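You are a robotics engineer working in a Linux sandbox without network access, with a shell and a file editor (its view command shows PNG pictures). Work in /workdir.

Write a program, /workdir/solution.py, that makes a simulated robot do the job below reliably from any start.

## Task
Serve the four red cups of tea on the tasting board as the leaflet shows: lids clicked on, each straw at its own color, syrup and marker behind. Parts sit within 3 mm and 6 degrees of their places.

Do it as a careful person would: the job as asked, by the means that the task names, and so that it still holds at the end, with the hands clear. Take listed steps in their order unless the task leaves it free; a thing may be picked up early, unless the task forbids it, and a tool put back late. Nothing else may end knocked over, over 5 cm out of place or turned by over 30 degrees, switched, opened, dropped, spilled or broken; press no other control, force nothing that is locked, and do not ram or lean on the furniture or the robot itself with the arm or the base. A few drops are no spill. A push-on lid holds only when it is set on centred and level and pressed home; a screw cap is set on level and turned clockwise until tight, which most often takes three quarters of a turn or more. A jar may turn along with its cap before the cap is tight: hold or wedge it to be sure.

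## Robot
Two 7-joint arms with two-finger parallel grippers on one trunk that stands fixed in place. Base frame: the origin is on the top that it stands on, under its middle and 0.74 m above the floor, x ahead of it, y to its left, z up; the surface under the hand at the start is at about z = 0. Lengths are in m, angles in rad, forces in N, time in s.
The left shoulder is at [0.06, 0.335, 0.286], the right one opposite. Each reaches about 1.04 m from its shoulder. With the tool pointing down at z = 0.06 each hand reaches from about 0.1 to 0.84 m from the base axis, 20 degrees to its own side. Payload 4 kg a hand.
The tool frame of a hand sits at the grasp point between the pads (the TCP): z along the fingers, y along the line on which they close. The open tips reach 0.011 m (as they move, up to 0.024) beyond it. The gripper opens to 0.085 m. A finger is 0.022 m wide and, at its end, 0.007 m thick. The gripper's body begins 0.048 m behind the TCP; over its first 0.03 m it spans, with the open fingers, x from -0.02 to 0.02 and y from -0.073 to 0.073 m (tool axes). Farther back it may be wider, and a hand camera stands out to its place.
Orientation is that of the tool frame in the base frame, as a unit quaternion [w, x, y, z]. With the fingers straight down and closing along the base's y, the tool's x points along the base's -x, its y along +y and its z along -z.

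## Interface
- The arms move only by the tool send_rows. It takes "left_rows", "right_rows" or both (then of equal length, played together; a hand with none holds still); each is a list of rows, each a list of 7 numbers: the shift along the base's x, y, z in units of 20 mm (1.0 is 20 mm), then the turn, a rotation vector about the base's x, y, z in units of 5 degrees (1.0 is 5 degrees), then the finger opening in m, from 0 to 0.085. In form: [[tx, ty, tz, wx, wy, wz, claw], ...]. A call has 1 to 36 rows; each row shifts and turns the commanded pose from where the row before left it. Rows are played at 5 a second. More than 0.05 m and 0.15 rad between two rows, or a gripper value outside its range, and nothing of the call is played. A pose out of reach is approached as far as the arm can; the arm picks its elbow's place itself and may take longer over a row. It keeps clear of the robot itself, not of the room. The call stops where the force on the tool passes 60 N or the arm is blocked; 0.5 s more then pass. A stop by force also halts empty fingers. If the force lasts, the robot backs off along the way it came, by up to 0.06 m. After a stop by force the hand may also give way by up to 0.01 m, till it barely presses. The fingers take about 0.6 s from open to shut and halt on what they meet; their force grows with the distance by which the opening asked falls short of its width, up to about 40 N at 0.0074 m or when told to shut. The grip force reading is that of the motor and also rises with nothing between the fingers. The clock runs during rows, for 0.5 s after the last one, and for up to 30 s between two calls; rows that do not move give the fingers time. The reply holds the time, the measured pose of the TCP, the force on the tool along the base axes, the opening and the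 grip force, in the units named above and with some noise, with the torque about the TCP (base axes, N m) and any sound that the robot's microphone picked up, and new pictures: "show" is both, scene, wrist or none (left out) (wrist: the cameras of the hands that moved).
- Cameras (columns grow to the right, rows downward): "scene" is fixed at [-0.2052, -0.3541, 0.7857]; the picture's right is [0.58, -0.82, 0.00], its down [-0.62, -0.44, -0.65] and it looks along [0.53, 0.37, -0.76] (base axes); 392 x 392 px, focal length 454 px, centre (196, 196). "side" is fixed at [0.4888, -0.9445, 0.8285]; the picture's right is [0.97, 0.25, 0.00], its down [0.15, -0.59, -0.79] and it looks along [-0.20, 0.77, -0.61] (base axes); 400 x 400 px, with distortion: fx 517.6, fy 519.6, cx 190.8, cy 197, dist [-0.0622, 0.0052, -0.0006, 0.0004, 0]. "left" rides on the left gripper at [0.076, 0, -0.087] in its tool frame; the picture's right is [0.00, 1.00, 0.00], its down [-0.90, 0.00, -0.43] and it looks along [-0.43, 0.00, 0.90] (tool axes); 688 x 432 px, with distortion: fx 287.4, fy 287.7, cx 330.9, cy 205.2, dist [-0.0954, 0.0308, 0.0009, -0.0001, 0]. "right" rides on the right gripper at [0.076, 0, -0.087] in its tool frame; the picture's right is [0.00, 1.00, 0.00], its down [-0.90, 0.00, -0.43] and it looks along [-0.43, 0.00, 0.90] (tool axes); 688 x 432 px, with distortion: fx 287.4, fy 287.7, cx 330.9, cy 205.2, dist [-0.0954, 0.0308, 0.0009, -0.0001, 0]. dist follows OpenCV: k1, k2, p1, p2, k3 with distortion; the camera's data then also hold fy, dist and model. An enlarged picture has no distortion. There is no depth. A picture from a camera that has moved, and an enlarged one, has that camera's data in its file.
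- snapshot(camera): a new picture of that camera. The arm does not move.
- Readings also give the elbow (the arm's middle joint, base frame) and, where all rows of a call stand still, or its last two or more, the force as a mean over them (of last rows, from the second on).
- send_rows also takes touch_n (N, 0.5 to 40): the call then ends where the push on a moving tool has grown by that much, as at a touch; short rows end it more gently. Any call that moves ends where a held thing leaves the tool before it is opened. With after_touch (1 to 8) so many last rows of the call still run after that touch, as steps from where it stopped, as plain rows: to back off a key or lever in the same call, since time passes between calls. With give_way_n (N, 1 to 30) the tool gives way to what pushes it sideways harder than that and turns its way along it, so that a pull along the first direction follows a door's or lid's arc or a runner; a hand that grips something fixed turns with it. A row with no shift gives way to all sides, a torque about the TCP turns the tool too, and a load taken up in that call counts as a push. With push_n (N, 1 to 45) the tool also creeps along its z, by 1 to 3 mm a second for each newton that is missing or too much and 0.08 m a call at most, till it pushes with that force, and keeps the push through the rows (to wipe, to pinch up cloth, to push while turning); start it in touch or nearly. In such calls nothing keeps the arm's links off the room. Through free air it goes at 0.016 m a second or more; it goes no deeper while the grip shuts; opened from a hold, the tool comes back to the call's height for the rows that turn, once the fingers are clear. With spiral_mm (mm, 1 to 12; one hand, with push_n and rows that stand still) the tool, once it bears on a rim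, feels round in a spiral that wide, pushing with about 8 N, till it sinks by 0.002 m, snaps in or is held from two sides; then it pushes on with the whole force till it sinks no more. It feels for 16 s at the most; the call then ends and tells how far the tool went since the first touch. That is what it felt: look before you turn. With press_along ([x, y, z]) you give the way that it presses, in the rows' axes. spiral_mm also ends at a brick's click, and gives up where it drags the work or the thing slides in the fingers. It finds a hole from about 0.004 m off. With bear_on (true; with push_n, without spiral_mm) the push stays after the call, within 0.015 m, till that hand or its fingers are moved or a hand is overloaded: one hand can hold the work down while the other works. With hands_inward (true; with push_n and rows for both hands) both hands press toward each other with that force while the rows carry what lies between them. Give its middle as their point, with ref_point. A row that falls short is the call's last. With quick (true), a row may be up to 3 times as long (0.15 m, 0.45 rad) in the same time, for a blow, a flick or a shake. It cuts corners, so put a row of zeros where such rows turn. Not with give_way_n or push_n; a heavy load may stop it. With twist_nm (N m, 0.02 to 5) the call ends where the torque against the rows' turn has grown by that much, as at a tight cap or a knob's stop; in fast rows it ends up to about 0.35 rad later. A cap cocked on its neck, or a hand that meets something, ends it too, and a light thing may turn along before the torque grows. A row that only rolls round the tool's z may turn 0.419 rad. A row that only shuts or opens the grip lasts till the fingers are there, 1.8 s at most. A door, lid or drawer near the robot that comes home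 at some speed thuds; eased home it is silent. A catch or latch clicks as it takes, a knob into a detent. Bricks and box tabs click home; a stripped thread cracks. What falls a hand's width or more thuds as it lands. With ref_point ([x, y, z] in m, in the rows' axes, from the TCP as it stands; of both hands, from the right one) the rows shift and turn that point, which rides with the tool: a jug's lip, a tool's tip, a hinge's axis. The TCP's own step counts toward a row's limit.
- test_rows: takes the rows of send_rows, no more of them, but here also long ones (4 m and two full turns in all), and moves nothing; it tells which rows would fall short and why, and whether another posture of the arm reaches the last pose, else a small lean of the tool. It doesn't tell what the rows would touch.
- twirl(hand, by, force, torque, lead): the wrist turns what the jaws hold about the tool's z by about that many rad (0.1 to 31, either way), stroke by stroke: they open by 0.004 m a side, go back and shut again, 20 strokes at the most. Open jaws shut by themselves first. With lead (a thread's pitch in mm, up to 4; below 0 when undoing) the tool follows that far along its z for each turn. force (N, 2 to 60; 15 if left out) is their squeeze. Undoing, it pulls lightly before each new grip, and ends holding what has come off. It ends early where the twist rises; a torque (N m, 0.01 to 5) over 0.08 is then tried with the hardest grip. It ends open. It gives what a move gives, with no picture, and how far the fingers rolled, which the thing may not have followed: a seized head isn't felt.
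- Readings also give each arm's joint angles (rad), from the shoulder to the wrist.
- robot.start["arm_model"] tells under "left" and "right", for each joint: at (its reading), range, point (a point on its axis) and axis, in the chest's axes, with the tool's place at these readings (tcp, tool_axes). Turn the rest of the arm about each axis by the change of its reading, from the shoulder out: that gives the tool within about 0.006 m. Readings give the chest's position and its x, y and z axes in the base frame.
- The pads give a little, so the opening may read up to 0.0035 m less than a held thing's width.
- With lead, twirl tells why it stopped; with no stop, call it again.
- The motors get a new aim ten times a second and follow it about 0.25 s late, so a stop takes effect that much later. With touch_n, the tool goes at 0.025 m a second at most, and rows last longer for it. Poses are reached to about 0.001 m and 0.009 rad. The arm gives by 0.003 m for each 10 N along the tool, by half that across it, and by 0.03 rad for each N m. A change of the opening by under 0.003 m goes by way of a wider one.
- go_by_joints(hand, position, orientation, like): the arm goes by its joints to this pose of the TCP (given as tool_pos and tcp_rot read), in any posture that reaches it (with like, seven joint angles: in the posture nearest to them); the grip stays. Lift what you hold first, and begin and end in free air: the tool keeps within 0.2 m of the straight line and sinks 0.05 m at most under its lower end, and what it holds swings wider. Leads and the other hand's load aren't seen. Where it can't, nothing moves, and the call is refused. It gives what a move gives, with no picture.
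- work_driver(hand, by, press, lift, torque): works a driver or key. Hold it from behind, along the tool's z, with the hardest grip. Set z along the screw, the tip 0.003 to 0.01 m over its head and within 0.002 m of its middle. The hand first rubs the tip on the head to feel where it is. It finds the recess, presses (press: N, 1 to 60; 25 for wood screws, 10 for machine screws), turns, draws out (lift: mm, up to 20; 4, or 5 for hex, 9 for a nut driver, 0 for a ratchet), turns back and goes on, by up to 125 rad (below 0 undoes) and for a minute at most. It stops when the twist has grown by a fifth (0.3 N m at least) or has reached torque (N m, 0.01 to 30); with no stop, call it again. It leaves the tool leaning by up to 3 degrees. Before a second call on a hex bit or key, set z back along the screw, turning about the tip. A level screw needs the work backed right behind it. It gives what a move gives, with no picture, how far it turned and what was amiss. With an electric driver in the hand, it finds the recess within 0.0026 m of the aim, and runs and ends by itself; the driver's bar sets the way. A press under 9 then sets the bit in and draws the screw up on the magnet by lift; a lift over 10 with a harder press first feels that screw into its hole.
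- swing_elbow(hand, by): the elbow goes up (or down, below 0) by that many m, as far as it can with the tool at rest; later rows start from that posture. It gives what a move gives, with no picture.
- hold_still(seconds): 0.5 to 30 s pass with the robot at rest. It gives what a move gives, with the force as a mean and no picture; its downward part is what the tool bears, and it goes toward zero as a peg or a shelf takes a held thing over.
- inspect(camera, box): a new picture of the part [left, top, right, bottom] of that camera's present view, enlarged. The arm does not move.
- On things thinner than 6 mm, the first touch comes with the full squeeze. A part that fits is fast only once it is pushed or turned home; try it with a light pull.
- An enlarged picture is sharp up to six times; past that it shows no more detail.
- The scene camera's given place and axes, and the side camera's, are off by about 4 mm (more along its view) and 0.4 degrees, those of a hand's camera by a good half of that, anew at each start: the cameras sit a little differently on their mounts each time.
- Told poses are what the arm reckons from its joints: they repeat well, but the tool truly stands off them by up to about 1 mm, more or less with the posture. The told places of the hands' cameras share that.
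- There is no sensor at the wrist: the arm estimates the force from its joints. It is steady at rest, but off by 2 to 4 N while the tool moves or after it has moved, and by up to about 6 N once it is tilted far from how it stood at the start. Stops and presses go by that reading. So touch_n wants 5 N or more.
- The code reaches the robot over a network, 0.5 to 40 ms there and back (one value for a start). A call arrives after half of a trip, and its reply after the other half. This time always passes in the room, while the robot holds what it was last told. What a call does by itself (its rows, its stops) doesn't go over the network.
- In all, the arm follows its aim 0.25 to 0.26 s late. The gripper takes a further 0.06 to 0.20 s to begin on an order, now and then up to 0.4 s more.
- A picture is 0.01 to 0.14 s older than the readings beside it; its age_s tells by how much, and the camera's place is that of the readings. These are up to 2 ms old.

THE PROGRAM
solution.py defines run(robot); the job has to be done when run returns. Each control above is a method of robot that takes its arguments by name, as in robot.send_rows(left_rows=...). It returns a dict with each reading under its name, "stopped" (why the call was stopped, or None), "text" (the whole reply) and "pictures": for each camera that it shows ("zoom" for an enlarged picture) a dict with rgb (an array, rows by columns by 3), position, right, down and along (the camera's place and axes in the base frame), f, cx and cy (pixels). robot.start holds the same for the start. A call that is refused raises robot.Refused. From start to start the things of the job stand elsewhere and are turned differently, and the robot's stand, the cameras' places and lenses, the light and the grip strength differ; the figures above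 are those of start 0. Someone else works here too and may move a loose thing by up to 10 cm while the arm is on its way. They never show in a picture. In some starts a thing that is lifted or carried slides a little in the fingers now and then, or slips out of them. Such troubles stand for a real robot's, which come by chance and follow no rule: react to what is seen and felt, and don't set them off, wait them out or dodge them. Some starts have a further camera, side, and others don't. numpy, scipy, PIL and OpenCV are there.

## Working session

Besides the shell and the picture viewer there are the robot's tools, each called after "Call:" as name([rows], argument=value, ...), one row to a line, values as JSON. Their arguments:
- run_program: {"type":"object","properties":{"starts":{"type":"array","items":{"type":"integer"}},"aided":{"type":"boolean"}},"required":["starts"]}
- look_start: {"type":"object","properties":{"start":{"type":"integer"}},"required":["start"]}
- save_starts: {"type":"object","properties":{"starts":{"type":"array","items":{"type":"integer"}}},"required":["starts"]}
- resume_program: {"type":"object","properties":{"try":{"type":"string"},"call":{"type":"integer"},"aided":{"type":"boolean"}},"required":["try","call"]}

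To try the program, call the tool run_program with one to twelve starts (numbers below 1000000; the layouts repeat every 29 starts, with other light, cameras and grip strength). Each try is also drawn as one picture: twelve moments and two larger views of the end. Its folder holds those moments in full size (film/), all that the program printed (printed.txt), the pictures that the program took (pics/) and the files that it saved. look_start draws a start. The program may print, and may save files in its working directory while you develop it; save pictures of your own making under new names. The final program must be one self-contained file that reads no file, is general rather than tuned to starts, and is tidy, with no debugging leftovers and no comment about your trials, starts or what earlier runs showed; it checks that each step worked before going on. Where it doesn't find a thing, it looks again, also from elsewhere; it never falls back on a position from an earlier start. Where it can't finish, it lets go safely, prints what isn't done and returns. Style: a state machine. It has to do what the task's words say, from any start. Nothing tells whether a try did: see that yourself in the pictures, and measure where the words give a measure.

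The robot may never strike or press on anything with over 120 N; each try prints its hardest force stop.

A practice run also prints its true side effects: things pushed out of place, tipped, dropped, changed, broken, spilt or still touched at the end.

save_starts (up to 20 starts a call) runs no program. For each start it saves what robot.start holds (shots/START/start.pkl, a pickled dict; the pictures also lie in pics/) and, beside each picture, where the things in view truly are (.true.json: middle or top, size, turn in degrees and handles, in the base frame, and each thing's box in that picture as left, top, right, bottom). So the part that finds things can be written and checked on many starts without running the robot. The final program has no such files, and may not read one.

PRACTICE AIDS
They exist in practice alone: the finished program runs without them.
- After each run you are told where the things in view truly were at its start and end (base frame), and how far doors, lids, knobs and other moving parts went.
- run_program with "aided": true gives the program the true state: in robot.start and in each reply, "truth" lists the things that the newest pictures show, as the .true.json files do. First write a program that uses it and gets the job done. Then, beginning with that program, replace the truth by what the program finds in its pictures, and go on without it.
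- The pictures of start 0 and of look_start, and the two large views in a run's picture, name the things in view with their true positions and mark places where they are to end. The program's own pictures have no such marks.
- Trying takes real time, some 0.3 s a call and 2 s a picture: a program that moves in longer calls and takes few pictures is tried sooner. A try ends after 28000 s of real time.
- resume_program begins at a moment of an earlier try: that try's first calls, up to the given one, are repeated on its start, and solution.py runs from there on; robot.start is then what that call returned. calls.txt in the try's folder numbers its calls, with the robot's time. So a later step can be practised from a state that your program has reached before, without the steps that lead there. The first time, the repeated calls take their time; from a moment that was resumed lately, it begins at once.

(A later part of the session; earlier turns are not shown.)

```bash
cd /workdir && cat src/k_job.py
```

```text
# ---------------------------------------------------------------------------------------------
# The state machine
# ---------------------------------------------------------------------------------------------

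MOST_STEPS, MOST_SETBACKS, MOST_SETBACKS_FOR_A_PART = 300, 12, 10


class State(enum.Enum):
    SURVEY = enum.auto()
    CHOOSE = enum.auto()
    APPROACH = enum.auto()
    GRASP = enum.auto()
    CARRY = enum.auto()
    AIM = enum.auto()
    INSERT = enum.auto()
    PRESS = enum.auto()
    RELEASE = enum.auto()
    REVIEW = enum.auto()
    FINISH = enum.auto()
    RECOVER = enum.auto()
    SEARCH = enum.auto()
    OFFER = enum.auto()
    TAKE = enum.auto()
    SET_DOWN = enum.auto()
    NUDGE = enum.auto()
    DONE = enum.auto()


class Job:
    """Each state is a method of the same name that returns the next state."""

    def __init__(self, robot):
        self.robot = robot
        self.arms = [Arm(robot, "right"), Arm(robot, "left")]
        self.scene = Scene()
        self.planner = Planner(self.scene, self.arms)
        self.plan = None            # the move that is under way
        self.hold = None            # the part in the fingers, in tool coordinates
        self.push = self.hover_view = None
        self.place_yaw = self.goal = None
        self.setbacks = self.misses = 0

    def run(self):
        state = State.SURVEY
        for step in itertools.count():
            if state is State.DONE:
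                return
            if step > MOST_STEPS or self.setbacks > MOST_SETBACKS:
                state = State.FINISH
            try:
                state = getattr(self, state.name.lower())()
            except (Setback, self.robot.Refused) as setback:
                print(f"{state.name.lower()}: {setback}")
                self.setbacks += 1
                state = State.DONE if state is State.FINISH else State.RECOVER

    # ----- the part in hand -----

    @property
    def held(self):
        """The held part in the base frame."""
        return self.hold and self.hold.carried(self.arm.pos, self.arm.axes)

    @property
    def gripping(self):
        return self.hold and self.arm.width > (self.plan.grip.width + self.plan.grip.squeeze) / 2

    def check_grip(self):
        if not self.gripping:
            raise Setback(f"the {self.plan.part.kind.name} has left the fingers")

    def close_on(self, arm, body, grip):
        """Grip a body and return the hold; the fingers centre it and turn it square to them."""
        arm.grip(grip.squeeze)
        if abs(arm.width - grip.width) > 0.003:
            raise Setback(f"the fingers closed to {arm.width} m on the {self.plan.part.kind.name}")
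        hold = body.relative_to(arm.pos, arm.axes)
        height, axes = gripped_height(hold), Pose(UP, 0.0, slant(hold)).axes.T
        return Body(PINCHED_CUP if body.shape is CUP else body.shape,
                    hold.at(height) * (1, 0, 1) - height * axes[:, 2], axes)

    def see_held(self):
        """Measure how the part sits in the fingers: as before, slid or cocked between the pads."""
        arm, held = self.arm, self.held
        view, seen = arm.look(held, 0.012), Fit(held, 0.0)
        pivot = held.at(gripped_height(self.hold) + 0.004)
        for shift, turn, lead in (((0.0004, 0.0004, 0.0004), (0.004, 0.004, 0), 0.0),
                                  ((0.002, 0.0004, 0.004), (0.004, 0.08, 0), 0.04),
                                  ((0.002, 0.0004, 0.002), (0.04, 0.08, 0), 0.15)):
            rival = fit(held, [view], freedoms(shift, turn, arm.axes), pivot)
            if rival.support > seen.support + lead:
                seen = rival
        if seen.support < 0.3:
            raise Setback(f"the {self.plan.part.kind.name} can't be made out in the fingers")
        self.hold = seen.body.relative_to(arm.pos, arm.axes)

    # ----- moving and looking -----

    def tool_points(self):
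        if self.hold is None:
            return hand_points(self.arm.opening)
        return np.concatenate([hand_points(self.plan.grip.width), self.hold.surface()])

    def obstacles(self):
        return [TABLE, *self.scene.obstacles(*([self.plan.part] if self.hold else []))]

    def raised_clear(self, pose):
        """The pose, raised till the hand and what it holds are clear of everything."""
        points, obstacles = self.tool_points(), self.obstacles()
        while clearance(pose.carry(points), obstacles) < 0.02 and pose.pos[2] < 0.4:
            pose = pose.moved(0.005 * UP)
        return pose

    def rise(self):
        pose = self.arm.pose
        self.arm.shift(max(self.raised_clear(pose).pos[2] - pose.pos[2], 0.02) * UP)

    def follow_route(self, goals):
        """Go to the first of the goals that a route leads to, and return it."""
        arm = self.arm
        if arm.askew:
            arm.unwind(MEETING_POINT)
        for goal in goals:
            if legs := self.planner.route(arm, goal, self.tool_points(), self.obstacles()):
                arm.go(legs, 0.6 if self.hold else 1.0)
                return goal
        return None

    def travel(self, goals):
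        """The same, with a second try from a better posture."""
        goals = list(itertools.islice(goals, 6))
        reached = self.follow_route(goals)
        if not reached:
            if self.hold:
                self.arm.read(self.robot.swing_elbow(hand=self.arm.side, by=0.3))
            else:
                self.park(self.arm)
            reached = self.follow_route(goals)
        if not reached:
            raise Setback(f"the {self.arm.side} arm has no way there")
        return reached

    def park(self, arm):
        """Take an empty hand to its side."""
        self.arm = arm
        there = np.linalg.norm(arm.pos - arm.rest.pos) < 0.07 or (
            not arm.askew and self.follow_route([arm.rest]))
        if not there or abs(arm.joints[2]) > 0.6:
            arm.unwind(arm.rest.pos)

    def use(self, arm):
        """Work with this arm from now on; the other one waits at its side."""
        self.park(self.planner.other(arm))
        self.arm = arm
        if arm.wound_up:
            self.park(arm)

    def use_arm_for(self, point):
        self.use(min(self.arms, key=lambda arm: abs(apart(point, arm.shoulder) - 0.4)
                     + 0.12 * (arm is not self.arm) + 2 * arm.glare))

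    def view_from(self, point, height, yaw):
        if not self.hold:
            self.arm.opening = FULLY_OPEN
        self.travel(self.planner.vantages(self.arm, point, height, yaw))
        return self.arm.look()

    def views_round(self, point, height, body=None):
        """Pictures of a point from above and from three sides, as far as the hand gets there."""
        self.use_arm_for(point)
        self.arm.opening, views = FULLY_OPEN, []
        for turn, aside in ((0.0, 0.4), (1.0, 0.0), (2.0, 0.4), (4.0, 0.4)):
            yaw = self.arm.sign * turn
            spot = point - aside * height * level(yaw)
            vantages = self.planner.vantages(self.arm, spot, height, yaw)
            if self.follow_route(itertools.islice(vantages, 4)):
                views.append(self.arm.look(body, 0.03))
        return views

    def find_board(self):
        """Look for the board from above till it shows; returns the views."""
        views = []
        spots = [np.array([0.28, y, 0.0]) for y in (-0.15, 0.1, -0.4)]
        for spot in ([self.scene.board.foot] if self.scene.board else []) + spots:
            views.append(self.view_from(spot, 0.45, 0.0))
            if self.scene.track_board(views[-1:], self.held):
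                return views
        raise Setback("the board is nowhere to be seen")

    def see_part(self, views, leeway):
        """Refit the planned part.  If it isn't there, it is lost from now on."""
        part = self.plan.part
        seen = self.scene.sight(part, views, leeway)
        if seen.support > 0.35:
            part.body = seen.body
        else:
            part.setbacks[self.arm] += 1
            self.scene.lose(part)
        return seen.support > 0.35

    def see_seated(self, seat, views):
        """Check a seated part; if the views leave doubt, find the board anew and look all round."""
        if self.scene.shows_seated(seat, views):
            return True
        self.find_board()
        body = seat.part.body
        if self.scene.shows_seated(seat, self.views_round(body.middle, 0.27, body)):
            return True
        self.scene.lose(seat.part)
        return False

    # ----- the states of the plain course -----

    def survey(self):
        """Calibrate both cameras on the board and find every part."""
        views = []
        for arm in self.arms:
            self.use(arm)
            if self.scene.board is None:
                views += self.find_board()
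            rings, side = self.scene.board.foot, np.array([0.0, arm.sign, 0.0])
            views.append(self.view_from(rings + 0.2 * side + (0.08, 0, 0), 0.44, 0.0))
            spots = (0.06, 0.05, 0.0), (0.0, 0.02, 1.57), (-0.03, 0.07, 3.0)
            close = [self.view_from(rings + aside * side + (ahead, 0, 0), 0.31, arm.sign * yaw)
                     for ahead, aside, yaw in spots]
            if not (self.scene.calibrate(arm, close) and self.scene.track_board(close)):
                self.scene.board = None
                raise Setback("the views of the board don't agree")
            views += close
        more = [(rings + (ahead, aside, 0), yaw) for yaw in (0.0, 1.57)
                for ahead, aside in ((0.17, -0.2), (-0.05, -0.3), (-0.05, 0.25), (0.17, 0.1))]
        while missing := self.scene.take_stock(views):
            if not more:
                print("not found:", ", ".join(kind.name for kind in missing))
                break
            spot, yaw = more.pop(0)
            self.use_arm_for(spot)
            views.append(self.view_from(spot, 0.33, self.arm.sign * yaw))
        return State.CHOOSE

    def choose(self):
        """Take up the first step of the leaflet that is not done."""
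        if self.scene.lost:
            return State.SEARCH
        for kind in LEAFLET_ORDER:
            seats = [seat for seat in self.scene.seats if seat.kind is kind and not seat.part
                     and (not seat.below or seat.below.part)]
            parts = [part for part in self.scene.free_parts(kind)
                     if sum(part.setbacks.values()) < MOST_SETBACKS_FOR_A_PART]
            self.plan = seats and parts and self.planner.next_plan(seats, parts, self.arm)
            if self.plan:
                self.use(self.plan.arm)
                return State.APPROACH
            self.push = seats and self.planner.next_nudge(parts)
            if self.push:
                return State.NUDGE
        return State.REVIEW

    def approach(self):
        """Hover over the part and look at it."""
        plan, arm, part = self.plan, self.arm, self.plan.part
        arm.opening, hovers = plan.grip.opening, {}
        for cost, yaw in self.planner.pick_yaws(arm, part, plan.hold, plan.grip)[:6]:
            if cost < math.inf:
                pose = pose_gripping(plan.hold, part.body, yaw)
                lift = part.block.top + 0.025 - pose.carry(plan.grip.points)[:, 2].min()
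                hovers[self.raised_clear(pose.moved(lift * UP))] = yaw
        self.plan = plan._replace(yaw=hovers[self.travel(hovers)])
        self.hover_view = arm.look(part.body, 0.016)
        if not self.see_part([self.hover_view], 0.004):
            return State.SEARCH
        if part.kind is STRAWS and not self.scene.check_colour(part, self.hover_view):
            return State.CHOOSE
        return State.GRASP

    def grasp(self):
        """Go down round the part, look once more, grip it and lift it."""
        plan, arm, part = self.plan, self.arm, self.plan.part
        goal = plan.pick_pose()
        arm.settle(goal.lifted_to(arm.pos[2]), tolerance=0.0008)
        if arm.feel((goal.pos[2] + 0.001 - arm.pos[2]) * UP) and arm.pos[2] > goal.pos[2] + 0.002:
            raise Setback(f"the fingers met something on their way round the {part.kind.name}")
        arm.ease_off()
        view = arm.look(part.body)
        leeway, views = (0.0025, [view]) if part.may_roll else (0.001, [self.hover_view, view])
        if not (self.see_part([view], leeway) and self.see_part(views, 0.001)):
            return State.SEARCH
        arm.settle(plan.pick_pose(), tolerance=0.0006)
        if plan.hands_over and plan.grip.width < 0.01:
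            arm.feel(-0.003 * UP, 0.001)
            arm.ease_off()
        self.hold, self.misses = self.close_on(arm, part.body, plan.grip), 0
        if plan.hands_over and part.kind is STRAWS and gripped_height(self.hold) > STRAW.height / 2:
            self.hold = self.hold.flipped()
        if part.astray and (aside := self.planner.way_out(part, self.held)).any():
            arm.feel(aside + 0.002 * UP, 0.003)
        arm.shift(0.035 * UP, 0.008)
        return State.OFFER if plan.hands_over else State.CARRY

    def carry(self):
        """Bring the part to where the camera sees both it and its place."""
        plan, seat, stands = self.plan, self.plan.seat, {}
        foot = self.scene.target(seat).foot + (seat.kind.entry + 0.025) * UP
        yaws = self.planner.place_yaws(plan.arm, seat, plan.part, self.hold, plan.grip)
        for cost, yaw in yaws[:6]:
            if cost < math.inf:
                pose = self.raised_clear(pose_holding(self.hold, foot, yaw))
                for _ in range(4):
                    pose = self.raised_clear(pose.moved(LOOK_AHEAD / 4 * level(yaw)))
                stands[pose] = yaw
        if not stands:
            return State.SET_DOWN
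        self.place_yaw = stands[self.travel(stands)]
        self.check_grip()
        return State.AIM

    def aim(self):
        """Measure the part in the fingers and its place, with one camera from one pose."""
        seat, scene, arm = self.plan.seat, self.scene, self.arm
        self.see_held()
        if abs(slant(self.hold) - arm.pose.pitch) > 0.1:
            return State.CARRY
        target = scene.target(seat)
        stack = [seat.below.part] if seat.below else []
        seen = fit(target, [arm.look(target)], freedoms((0.002, 0.002, 0.0007)),
                   blockers=[*scene.blockers(self.plan.part, *stack), self.held])
        if seen.support < 0.35:
            self.find_board()
            raise Setback(f"the place for {seat.name} was not where it had been")
        self.goal = seen.body.foot
        return State.INSERT

    def insert(self):
        """Line the part up, lower it till it touches, and press a lid home."""
        seat, kind, arm = self.plan.seat, self.plan.seat.kind, self.arm
        mouth = self.goal + (kind.entry + 0.006) * UP
        above = pose_holding(self.hold, mouth, self.place_yaw).lifted_to(arm.pos[2])
        arm.go([arm.line(arm.pose, above)], 0.5)
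        self.see_held()
        over = pose_holding(self.hold, mouth, self.place_yaw)
        if arm.feel((over.pos[2] - arm.pos[2]) * UP):
            raise Setback(f"{seat.name} met something on its way down")
        arm.settle(over, self.hold.foot)
        arm.heard_click = False
        home = self.lower_home()
        if not home and self.misses and kind in (SYRUP, MARKERS):
            arm.feel_for_hole()
            home = self.lower_home()
        if not home:
            raise Setback(f"{seat.name} stopped short of its place")
        return State.PRESS if kind is LIDS and not arm.press_till_click() else State.RELEASE

    def lower_home(self):
        """Lower the part till it touches.  True if it is then as deep as it belongs."""
        kind = self.plan.seat.kind
        depth = self.goal[2] + kind.home
        self.arm.feel((depth - 0.005 - self.held.foot[2]) * UP, 0.003)
        self.check_grip()
        return self.held.foot[2] - depth < 0.003 + (kind.entry - kind.home) / 4

    def press(self):
        """A lid that slid in the fingers before it clicked gets their tips on its middle."""
        arm, lid = self.arm, self.plan.part
        self.let_go()
        self.rise()
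        arm.grip(SHUT.opening)
        tips = arm.pose.carry(fingertips(SHUT.opening))
        lowest = tips[tips[:, 2] < tips[:, 2].min() + 0.001].mean(0)
        arm.settle(arm.pose.moved(lid.body.at(LID.height + 0.007) - lowest), tolerance=0.0008)
        arm.feel(-0.011 * UP, 0.003)
        if not arm.press_till_click():
            raise Setback(f"{self.plan.seat.name} did not click")
        return State.RELEASE

    def let_go(self):
        part = self.plan.part
        self.arm.ease_off()
        self.arm.grip(self.plan.grip.opening)
        part.body, self.hold = Body(part.kind.shape, self.goal + part.kind.home * UP), None

    def release(self):
        """Let go, draw back and see how the part sits."""
        seat, part = self.plan.seat, self.plan.part
        self.let_go()
        seat.part, self.plan = part, None
        self.rise()
        return State.CHOOSE if self.see_seated(seat, [self.arm.look(part.body)]) else State.SEARCH

    def review(self):
        """Look over the board once more; a straw in its place vouches for its lid and cup."""
        seats = [seat for seat in self.scene.seats if seat.part and seat.kind not in (CUPS, LIDS)]
        views = self.views_round(self.scene.board.foot, 0.33) if seats else []
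        return State.FINISH if all(self.see_seated(seat, views) for seat in seats) else State.SEARCH

    def finish(self):
        """Say what is not done, let go and take the hands away."""
        for seat in self.scene.seats:
            if not seat.part:
                print(f"not done: {seat.name}")
        if not self.scene.seats:
            print("not done: anything")
        if self.gripping:
            self.set_down()
        self.hold = None
        self.rise()
        self.use(self.arm)
        self.park(self.arm)
        return State.DONE

    # ----- the states that put things right -----

    def recover(self):
        """Get clear after a setback, then try again with or without the part in hand."""
        plan = self.plan
        if not self.scene.seats:
            return State.SURVEY
        if not plan:
            return State.CHOOSE
        plan.part.setbacks[plan.arm] += 1
        if self.gripping:
            self.misses += 1
            self.rise()
            if self.misses > 3:
                return State.SET_DOWN
            return State.OFFER if plan.hands_over else State.CARRY
        if not self.hold:
            plan.part.failed_picks.append(plan.pick_pose())
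        plan.part.body, self.hold = self.held or plan.part.body, None
        self.arm.grip(plan.grip.opening)
        self.scene.lose(plan.part)
        return State.SEARCH

    def search(self):
        """Look for a lost part round where it was last, then farther off."""
        scene, part, self.plan = self.scene, self.scene.lost[0], None
        last = at_height(part.body.middle, 0.03)
        self.rise()
        for centre in [last, *(last + 0.18 * level(angle) for angle in YAWS[::6])]:
            views = self.views_round(centre, 0.3)
            scene.track_board(views)
            if any(scene.confirm(part, guess, self.views_round(guess.middle, 0.25, guess))
                   for guess in scene.guesses(part, views, centre)):
                break
        else:
            print(f"a {part.kind.name} is nowhere to be seen")
        scene.lost.remove(part)
        return State.CHOOSE

    def offer(self):
        """Hold out a part that was picked up lying, with its top toward the other hand."""
        arm = self.arm
        for pose in self.planner.offers(arm, self.hold):
            if self.follow_route([replace(pose, pitch=0.0)]) and arm.go_by_joints(pose, arm.joints):
                self.check_grip()
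                return State.TAKE
        raise Setback(f"the {arm.side} hand can't hold out the {self.plan.part.kind.name}")

    def take(self):
        """Let the other hand take the offered part by its top."""
        giver, taker, grip = self.arm, self.planner.other(self.arm), self.plan.part.kind.grip
        hold, opening = self.reach_for(taker), self.plan.grip.opening
        try:
            body = self.held
            pivot = body.at(gripped_height(self.hold))
            for distance, shift, turn in ((0.05, 0.003, 0.07), (0.0, 0.001, 0.01)):
                frame = frame_gripping(hold, body)
                if taker.feel(frame.pos + distance * body.axes[:, 2] - taker.pos):
                    raise Setback("the hands met")
                freedom = freedoms((shift, 0.0002, shift), (0.003, turn, 0.003), giver.axes)
                view = taker.look(body, 0.008 + 3 * shift)
                seen = fit(body, [view], freedom, pivot, [giver.fingers])
                if seen.support < 0.3:
                    raise Setback(f"the offered {self.plan.part.kind.name} can't be made out")
                body = seen.body
                frame = frame_gripping(hold, body)
                taker.settle(Frame(frame.pos + distance * body.axes[:, 2], frame.axes),
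                             tolerance=0.0006)
            self.hold, self.arm = self.close_on(taker, body, grip), taker
            self.plan = self.plan._replace(arm=taker, hold=hold, grip=grip)
        finally:
            empty = self.planner.other(self.arm)
            empty.grip(opening if empty is giver else grip.opening)
            empty.shift(-0.09 * empty.axes[:, 2])
            empty.unwind(empty.rest.pos)
            self.arm.unwind(MEETING_POINT)
        return State.CARRY

    def reach_for(self, taker):
        """Bring a hand before the offered part; returns the hold in which it is to take it."""
        offered, holds = self.held, self.planner.taking_holds(self.plan, self.held)
        taker.grip(self.plan.part.kind.grip.opening)
        for hold in holds[:6]:
            frame = frame_gripping(hold, offered)
            if taker.go_by_joints(Frame(frame.pos + 0.1 * offered.axes[:, 2], frame.axes),
                                  like=[0.2, 0.3, 0.0, 1.6, 0.0, 1.4, 0.0]):
                return hold
        raise Setback(f"the {taker.side} hand can't reach the offered part")

    def set_down(self):
        """Put the part on a free spot of the table near its place, to be picked up anew."""
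        arm, part = self.arm, self.plan.part
        hovers = self.planner.free_spots(self.plan, self.hold)
        self.follow_route(map(self.raised_clear, itertools.islice(hovers, 12)))
        arm.feel(-(arm.pose.carry(self.tool_points())[:, 2].min() + 0.004) * UP, 0.008)
        arm.ease_off()
        part.body, self.hold = replace(self.held, shape=part.kind.shape), None
        arm.grip(self.plan.grip.opening)
        self.scene.lose(part)
        return State.SEARCH

    def nudge(self):
        """Push or draw a part that lies too close to something lengthwise into the open."""
        _, arm, part, pose, shift = self.push
        part.setbacks[arm] += 2
        self.use(arm)
        arm.opening = SHUT.opening
        arm.settle(self.travel([self.raised_clear(pose.moved(0.02 * UP))]))
        self.scene.lose(part)
        arm.feel((pose.pos[2] - 0.008 - arm.pos[2]) * UP, 0.004)
        start = arm.pos
        if start[2] > pose.pos[2] + 0.003 + 2 * part.kind.shape.radius:
            raise Setback(f"the fingers met something on their way to the {part.kind.name}")
        if start[2] > pose.pos[2] + 0.003:
            arm.drag(shift)
        else:
            arm.ease_off()
            arm.shift(0.0015 * UP)
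            arm.feel(shift, force=12)
        part.body = replace(part.body, foot=part.body.foot + (arm.pos - start) * (0.5, 0.5, 0.0))
        return State.SEARCH


def run(robot):
    Job(robot).run()
```

```bash
cd /workdir && cat src/g_scene.py
```

```text
# ---------------------------------------------------------------------------------------------
# What is known about the table
# ---------------------------------------------------------------------------------------------

@dataclass(frozen=True, eq=False)
class Kind:
    """How a kind of part is found, gripped and seated.  Heights are those of its foot."""
    name: str
    shape: Shape
    likeness: Callable
    grips: tuple                # by its top, the usual one first
    rest: float                 # where it waits
    entry: float                # above the foot of its target as the two meet
    home: float                 # above the foot of its target when it is seated
    marks: Callable = None      # how it is found when it has fallen over
    lying_grip: Grip = None

    @property
    def grip(self):
        return self.grips[0]

    @property
    def stands_alone(self):
        return self.rest != STICK_IN_HOLDER

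    def hold(self, grip, slant, height=None, depth=0.0):
        """The part in tool coordinates; it stands upright when the hand's pitch is this slant."""
        skew = math.remainder(slant, math.pi / 2)
        inward, axes = Pose(UP, 0.0, skew).axes[2], Pose(UP, 0.0, slant).axes.T
        off_centre = np.clip(PAD_HALF_WIDTH * math.sin(skew), -0.005, 0.005)
        corner_drop = (PAD_HALF_WIDTH - abs(off_centre)) * abs(math.sin(skew))
        gripped = (-off_centre, 0, tip_reach(grip.width)) + (depth - corner_drop) * inward
        return Body(self.shape, gripped - (height or grip.heights[0]) * axes[:, 2], axes)


SEATING_PITCHES = (0.0, 0.15, 0.3, 0.42, 0.52)
ALL_PITCHES = (*SEATING_PITCHES, -0.42, -0.55)      # leaning back, a hand gets close to its stand
LYING_PITCHES = (-0.25, 0.0, 0.25, 0.45)

CUPS = Kind(
    "cup", CUP, cup_likeness, rest=CUP_IN_RACK, entry=0.0, home=-0.0125,
    grips=(Grip(0.062, 0.047, 0.044, ALL_PITCHES, (0.032,)),))
LIDS = Kind(
    "lid", LID, lid_likeness, rest=0.0, entry=0.047, home=0.042, marks=lid_marks,
    grips=(Grip(0.066, 0.054, 0.047, ALL_PITCHES, (0.002,)),
           Grip(0.024, 0.0134, 0.007, (0.0,), (0.0085,))),
    lying_grip=Grip(0.063, 0.054, 0.047, LYING_PITCHES, (0.0045,), (0.006, 0.003)))
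STRAWS = Kind(
    "straw", STRAW, straw_likeness, rest=STICK_IN_HOLDER, entry=0.013, home=-0.038,
    marks=straw_marks, grips=(Grip(0.018, 0.006, 0.001, SEATING_PITCHES, (0.0705,)),),
    lying_grip=Grip(0.012, 0.006, 0.001, LYING_PITCHES, tuple(np.linspace(0.009, 0.086, 12)),
                    (0.007, 0.003)))
SYRUP = Kind(
    "syrup bottle", BOTTLE, bottle_likeness, rest=0.0, entry=0.0, home=-0.018, marks=bottle_marks,
    grips=(Grip(0.042, 0.028, 0.021, ALL_PITCHES, (0.04,)),),
    lying_grip=Grip(0.037, 0.028, 0.021, LYING_PITCHES, (0.01, 0.02), (0.009, 0.005)))
MARKERS = Kind(
    "marker", MARKER, marker_likeness, rest=STICK_IN_HOLDER, entry=0.0, home=-0.022,
    marks=marker_marks, grips=(Grip(0.035, 0.0216, 0.015, SEATING_PITCHES, (0.08,)),),
    lying_grip=Grip(0.014, 0.008, 0.002, LYING_PITCHES, tuple(np.linspace(0.008, 0.062, 7)),
                    (0.006, 0.003)))
LEAFLET_ORDER = (CUPS, LIDS, STRAWS, SYRUP, MARKERS)


@dataclass(eq=False)
class Part:
    """A loose part.  It fits the seats with the same label."""
    kind: Kind
    body: Body
    label: object = None
    astray: bool = False
    setbacks: collections.Counter = field(default_factory=collections.Counter)
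    failed_picks: list = field(default_factory=list)

    @property
    def fallen(self):
        return self.body.lean > 0.09

    @property
    def may_roll(self):
        return self.body.lean > 1.0 and self.kind in (STRAWS, SYRUP, MARKERS)

    @property
    def block(self):
        body = self.body
        return Block(body.middle, body.surface()[:, 2].max(), max(body.shape.radius, 0.004),
                     (apart(body.foot, body.middle), 0.0), bearing(body.axes[:, 2]))


@dataclass(eq=False)
class Seat:
    """A place for a part: in a hole of the board, or on the part in the seat below."""
    name: str
    kind: Kind
    label: object = None
    hole: Body = None
    below: "Seat" = None
    part: Part = None


class Clutter:
    """Other people's things: places that look coloured from every side."""
    top = 0.16

    def __init__(self, views, known):
        cells = PLAN[::3, ::3].astype(float)
        filled = np.ones(cells.shape[:2], bool)
        for block in known:
            filled &= block.distance(cells.reshape(-1, 3)).reshape(filled.shape) > 0.015
        points = [np.array([[0.0, 0.0, -1.0]])]
        for z in np.arange(0.012, self.top, 0.015):
            seen = plain = 0
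            for view in views:
                pixels = view.lens.project(cells + z * UP)
                shown = sample(view.clear, pixels) > 0.99
                seen = seen + shown
                plain = plain + shown * (sample(view.hsv[..., 1], pixels) < 0.27)
            filled &= (seen > 1) & (plain < 0.2 * seen)
            points.append(cells[ndimage.binary_opening(filled)] + z * UP)
        self.tree = spatial.cKDTree(np.concatenate(points))

    def distance(self, points):
        return self.tree.query(points, distance_upper_bound=0.05)[0] - 0.005

    def could_touch(self, point, reach):
        return self.tree.query(point)[0] < reach + 0.1


@dataclass
class Leaflets:
    """The room that the leaflets may take up; they lean back from a line along the rack."""
    front: np.ndarray
    back: np.ndarray
    top = 0.27

    def ahead(self, points):
        return (self.front - points) @ self.back + 0.7 * points[:, 2]

    def behind(self, body):
        """They can't be where this body stands."""
        depth = np.max(-self.ahead(body.surface())) + 0.004
        return replace(self, front=self.front + max(depth, 0) * self.back)

    def distance(self, points):
        return np.maximum(np.maximum(0.82 * self.ahead(points), points[:, 2] - self.top), 0)

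    def could_touch(self, point, reach):
        return self.distance(point[None])[0] < reach


@dataclass
class Walls:
    """Walls may stand anywhere beyond these limits."""
    right: float
    left: float
    back: float
    top = math.inf

    def distance(self, points):
        x, y, _ = points.T
        return np.min([y - self.right, self.left - y, self.back - x], 0)

    def could_touch(self, point, reach):
        return self.distance(point[None])[0] < reach


def row_block(parts, top, half_size):
    """The stand of a row of parts."""
    feet = np.array([part.body.foot for part in parts])
    along = np.linalg.svd(feet - feet.mean(0))[2][0]
    across = math.remainder(bearing(along) + math.pi / 2, math.pi)
    return Block(feet.mean(0), top, 0.0, half_size, across)


class Scene:
    """The board, the parts and what stands round them."""

    def __init__(self):
        self.board = self.leaflets = self.clutter = None
        self.stands, self.parts, self.lost, self.seats = [], [], [], []

    @property
    def board_block(self):
        return Block(self.board.carry(np.array([0.026, 0.0, 0.0])), BOARD_TOP, 0.0, (0.07, 0.155),
                     bearing(self.board.axes[:, 0]))

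    def blocks(self, *without):
        return [*self.stands, *(part.block for part in self.parts if part not in without),
                *([self.board_block] if self.board else [])]

    def obstacles(self, *without):
        if self.clutter is None:
            return [replace(TABLE, top=0.14)]
        leaflets = self.leaflets
        for part in without:
            leaflets = leaflets.behind(part.body)
        sides = [part.body.middle[1] + margin for part in self.parts + self.lost
                 for margin in (-0.14, 0.14)]
        walls = Walls(min(-0.7, *sides), max(0.7, *sides), leaflets.front[0] + 0.22)
        return [*self.blocks(*without), self.clutter, leaflets, walls]

    def blockers(self, *without):
        """Whatever may hide an edge from a camera."""
        return [*TRUNK, *self.blocks(*self.parts),
                *(part.body for part in self.parts if part not in without)]

    def target(self, seat):
        """What the seat's part goes onto or into."""
        if seat.below:
            return seat.below.part.body
        return seat.hole.carried(self.board.foot, self.board.axes)

    def free_parts(self, kind):
        seated = [seat.part for seat in self.seats]
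        return [part for part in self.parts if part.kind is kind and part not in seated]

    def lose(self, part):
        """Strike a part off the stock and its seat, to be searched for."""
        if part not in self.lost:
            self.parts.remove(part)
            self.lost.append(part)
        for seat in self.seats:
            if seat.part is part:
                seat.part = None

    def riders(self, board):
        """Where the seated parts would be with the board at this place."""
        return {seat.part: seat.part.body.relative_to(self.board.foot, self.board.axes)
                .carried(board.foot, board.axes) for seat in self.seats if seat.part}

    def fit_board(self, guess, views, held):
        return fit(guess, views, freedoms((0.002, 0.002, 0.0007), (0, 0, 0.012)),
                   blockers=[*self.riders(guess).values(), *([held] if held else [])])

    def track_board(self, views, held=None):
        """Find the board, first where it was.  What is on it moves along.  False if not seen."""
        for guess in itertools.chain([self.board] if self.board else [], self.board_guesses(views)):
            seen = self.fit_board(guess, views, held)
            if seen.support > 0.5:
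                board = replace(seen.body, foot=at_height(seen.body.foot, BOARD_TOP))
                for part, body in self.riders(board).items():
                    part.body = body
                self.board = board
                return True
        return False

    @staticmethod
    def board_guesses(views):
        """The likeliest places for a row of four rings."""
        scores = combined(ring_likeness, views, BOARD_TOP)[..., 0]
        spots, rings = np.c_[RING_SPOTS, np.zeros(4)], peaks(scores, 10, 0.1)
        guesses = [Body(BOARD, at_height(ring - axes @ spot, BOARD_TOP), axes)
                   for axes in turned(np.outer(np.arange(-0.9, 0.9, 0.02), UP))
                   for ring in rings for spot in spots]

        def merit(guess):
            cells = (guess.carry(spots) - PLAN[0, 0])[:, :2] / CELL
            return np.sqrt(ndimage.map_coordinates(scores, cells.T, order=1).clip(0)).sum()

        yield from sorted(guesses, key=merit, reverse=True)[:2]

    def calibrate(self, arm, views):
        """Find how the camera sits on the hand from views of the board."""
        edges = []
        for view in views:
            seen = fit(self.board, [view], freedoms((0.003, 0.003, 0.002), (0.004, 0.004, 0.01)))
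            if seen.support > 0.7:
                edges.append(Edges(seen.body, view))
                edges[-1].snap(0.0006)
        if len(edges) < 2:
            return False
        scales = np.r_[0.0015, 0.0015, 0.002, [0.004] * 3, 0.005, 0.005, 0.0004, 0.001, 0.001, 0.02,
                       [0.00025] * 3 * len(edges)]

        def misses(parameters):
            fix, twist, slack = np.split(parameters * scales, [6, 12])
            return np.concatenate([
                e.misses(self.board.moved(twist + np.r_[shift, 0, 0, 0], self.board.foot),
                         e.view.told_lens.corrected(fix))
                for e, shift in zip(edges, slack.reshape(-1, 3))])

        parameters = solve(misses, np.zeros(len(scales)))
        arm.camera_fix = (parameters * scales)[:6]
        return np.abs(parameters[12:]).max() < 5

    def sight(self, part, views, leeway, hidden=()):
        """Fit a part near where it is thought to be, in the nearest three of the views."""
        body, blockers = part.body, [*self.blockers(part), *hidden]
        if len(views) > 3:
            views = [view for view in views if view.shows(body.middle[None]).all()]
        views = sorted(views, key=lambda view: np.linalg.norm(view.lens.origin - body.middle))[:3]
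        tilt = 0.02 if body.lean > 0.04 else 0.0
        freedom = np.r_[freedoms((leeway, leeway, 0.0007)),
                        freedoms((0, 0, 0), (tilt, tilt, 0), body.axes)]
        return fit(body, views, freedom, body.middle, blockers)

    def shows_seated(self, seat, views):
        """Whether the views show a part upright and at the right height where it was seated."""
        part = seat.part
        seen = fit(part.body, views, freedoms((0.0015, 0.0015, 0.001), (0.03, 0.03, 0)),
                   blockers=self.blockers(part))
        seated = (seen.support > 0.38 and seen.body.lean < 0.1
                  and np.abs(seen.body.foot - part.body.foot).max() < 0.0055)
        if seated:
            part.body = seen.body
        return seated

    def check_colour(self, straw, view):
        """Whether a close view bears out a straw's label; if not, two straws swap labels."""
        colours = colours_at([view], np.linspace(straw.body.at(0.03), straw.body.at(0.09), 12))
        label, seen = straw.label, max(colours, key=colours.get)
        if colours[seen] < colours[label] + 0.2:
            return True
        for other in self.free_parts(STRAWS):
            if other.label == seen:
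                other.label = label
        straw.label = seen
        return False

    def standing(self, kind, views, count, z, near=None):
        """Parts of a kind that stand upright at this height, the clearest first.

        Yellow straws come last, since a green one blurs with the wood into yellow.
        """
        scores = combined(kind.likeness, views, z, kind.shape.height)
        if near is not None:
            scores[np.linalg.norm(PLAN - at_height(near, 0.0), axis=2) > 0.26] = 0
        found = []
        for channel, label in enumerate(HUES if kind is STRAWS else [None]):
            layer, fits = scores[..., channel], []
            known = [part.body.foot for part in self.parts + found if part.kind is kind]
            spots = [spot for spot in peaks(layer, count + 8, 0.1)
                     if all(apart(spot, foot) > 0.02 for foot in known)]
            for spot in spots[:count + 3]:
                part = Part(kind, Body(kind.shape, at_height(spot, z)), label)
                holder = [Block(spot, z + 0.021, 0.02)] if z == STICK_IN_HOLDER else []
                part.body, support = self.sight(part, views, 0.004, holder)
                if (support > 0.33 and layer[cell_of(spot)] > 0.4 * layer.max()
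                        and (kind is not SYRUP or bottle_paint(views, part.body) > 0.3)):
                    fits.append((support + layer[cell_of(spot)], part))
            found += [part for _, part in sorted(fits, key=lambda pair: -pair[0])[:count]]
        return found

    def sightings(self, part, views, centre, reach, hints):
        """Fits for a lost part near the centre, the clearest first and one for each place.

        They start from the hints and, if the part can fall over, from a sweep of all attitudes.
        """
        kind, bodies = part.kind, list(hints)
        sweep = kind.marks and Sweep(kind.shape, views, [
            kind.marks(view, view.pixels_per_metre(centre) / 1000, part.label) for view in views])
        if sweep:
            bodies += sweep.best(sweep.seeds(centre, reach, self.blocks()), 6)
        if kind is LIDS:
            bodies += [body.flipped() for body in bodies]
        fits = [fit(body, views, freedoms((0.001, 0.001, 0.002), (0.03, 0.03, 0), body.axes),
                    body.middle, self.blockers()) for body in bodies]
        if sweep:
            fits = [Fit(body, support * min(sweep.paint_on(body) / 0.4, 1))
                    for body, support in fits]
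        places = [other.body.middle for other in self.parts if other.kind is kind]
        solids = [TABLE, self.board_block, *(other.body for other in self.parts)]
        for seen in sorted(fits, key=lambda seen: -seen.support):
            if (all(np.linalg.norm(seen.body.middle - place) > 0.015 for place in places)
                    and not any(solid.contains(seen.body.middle) for solid in solids)):
                places.append(seen.body.middle)
                yield seen

    def guesses(self, part, views, centre):
        """Where a lost part seems to stand or lie."""
        heights = () if part.kind is STRAWS else {part.kind.rest, 0.0, 0.035}
        hints = [new.body for z in heights for new in self.standing(part.kind, views, 2, z, centre)]
        fits = list(self.sightings(part, views, centre, 0.2, hints)) if views else []
        return [seen.body for seen in fits[:3] if seen.support > 0.25]

    def confirm(self, part, guess, views):
        """Take a lost part back into stock if close views show it near the guess."""
        if len(views) < 2:
            return False
        seen = next(self.sightings(part, views, guess.middle, 0.05, [guess]), None)
        if not seen or seen.support < 0.44 + np.linalg.norm(seen.body.middle - guess.middle):
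            return False
        part.body, part.astray = seen.body, True
        if part.kind is STRAWS and part.body.lean > math.pi / 2:
            part.body = part.body.flipped()
        if part.body.lean < 0.04:
            part.body = Body(part.kind.shape, part.body.middle - part.kind.shape.height / 2 * UP)
        self.parts.append(part)
        return True

    def take_stock(self, views):
        """Find all parts and their surroundings.  Returns the kinds of which some are missing."""
        self.parts = []
        found = {kind: self.standing(kind, views, count, kind.rest)
                 for kind, count in ((CUPS, 4), (LIDS, 4), (SYRUP, 1), (MARKERS, 1))}
        found[STRAWS] = [part for marker in found[MARKERS]
                         for part in self.standing(STRAWS, views, 1, STRAWS.rest, marker.body.foot)]
        missing = [kind for kind in LEAFLET_ORDER
                   if len(found[kind]) < (1 if kind in (SYRUP, MARKERS) else 4)]
        self.parts = [part for kind in LEAFLET_ORDER for part in found[kind]]
        if CUPS in missing or STRAWS in missing:
            return missing
        for index, cup in enumerate(sorted(found[CUPS], key=lambda part: -part.body.foot[1])):
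            cup.label = index
        rack = row_block(found[CUPS], 0.038, (0.044, 0.16))
        holder = row_block(found[STRAWS] + found[MARKERS], 0.028, (0.023, 0.09))
        self.stands = [rack, holder]
        self.leaflets = Leaflets(rack.centre + 0.045 * level(rack.yaw), level(rack.yaw))
        self.clutter = Clutter(views, self.blocks())
        self.lay_out_seats(views)
        return missing

    def lay_out_seats(self, views):
        def hole(shape, spot):
            return Body(shape, np.array([*spot, 0.0]))

        self.seats = [Seat("the syrup bottle", SYRUP, hole=hole(BIG_HOLE, BIG_HOLE_SPOT)),
                      Seat("the marker", MARKERS, hole=hole(SMALL_HOLE, SMALL_HOLE_SPOT))]
        paint = np.array([0.024 * level(angle) for angle in np.arange(0, math.tau, 0.3)])
        rings = [colours_at(views, self.board.carry(paint + (*spot, 0.0))) for spot in RING_SPOTS]
        colours = max(itertools.permutations(HUES),
                      key=lambda order: sum(ring[colour] for ring, colour in zip(rings, order)))
        for index, (spot, colour) in enumerate(zip(RING_SPOTS, colours)):
            cup = Seat(f"the cup at {colour}", CUPS, index, hole=hole(RING, spot))
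            lid = Seat(f"the lid at {colour}", LIDS, below=cup)
            self.seats += [cup, lid, Seat(f"the {colour} straw", STRAWS, colour, below=lid)]
```

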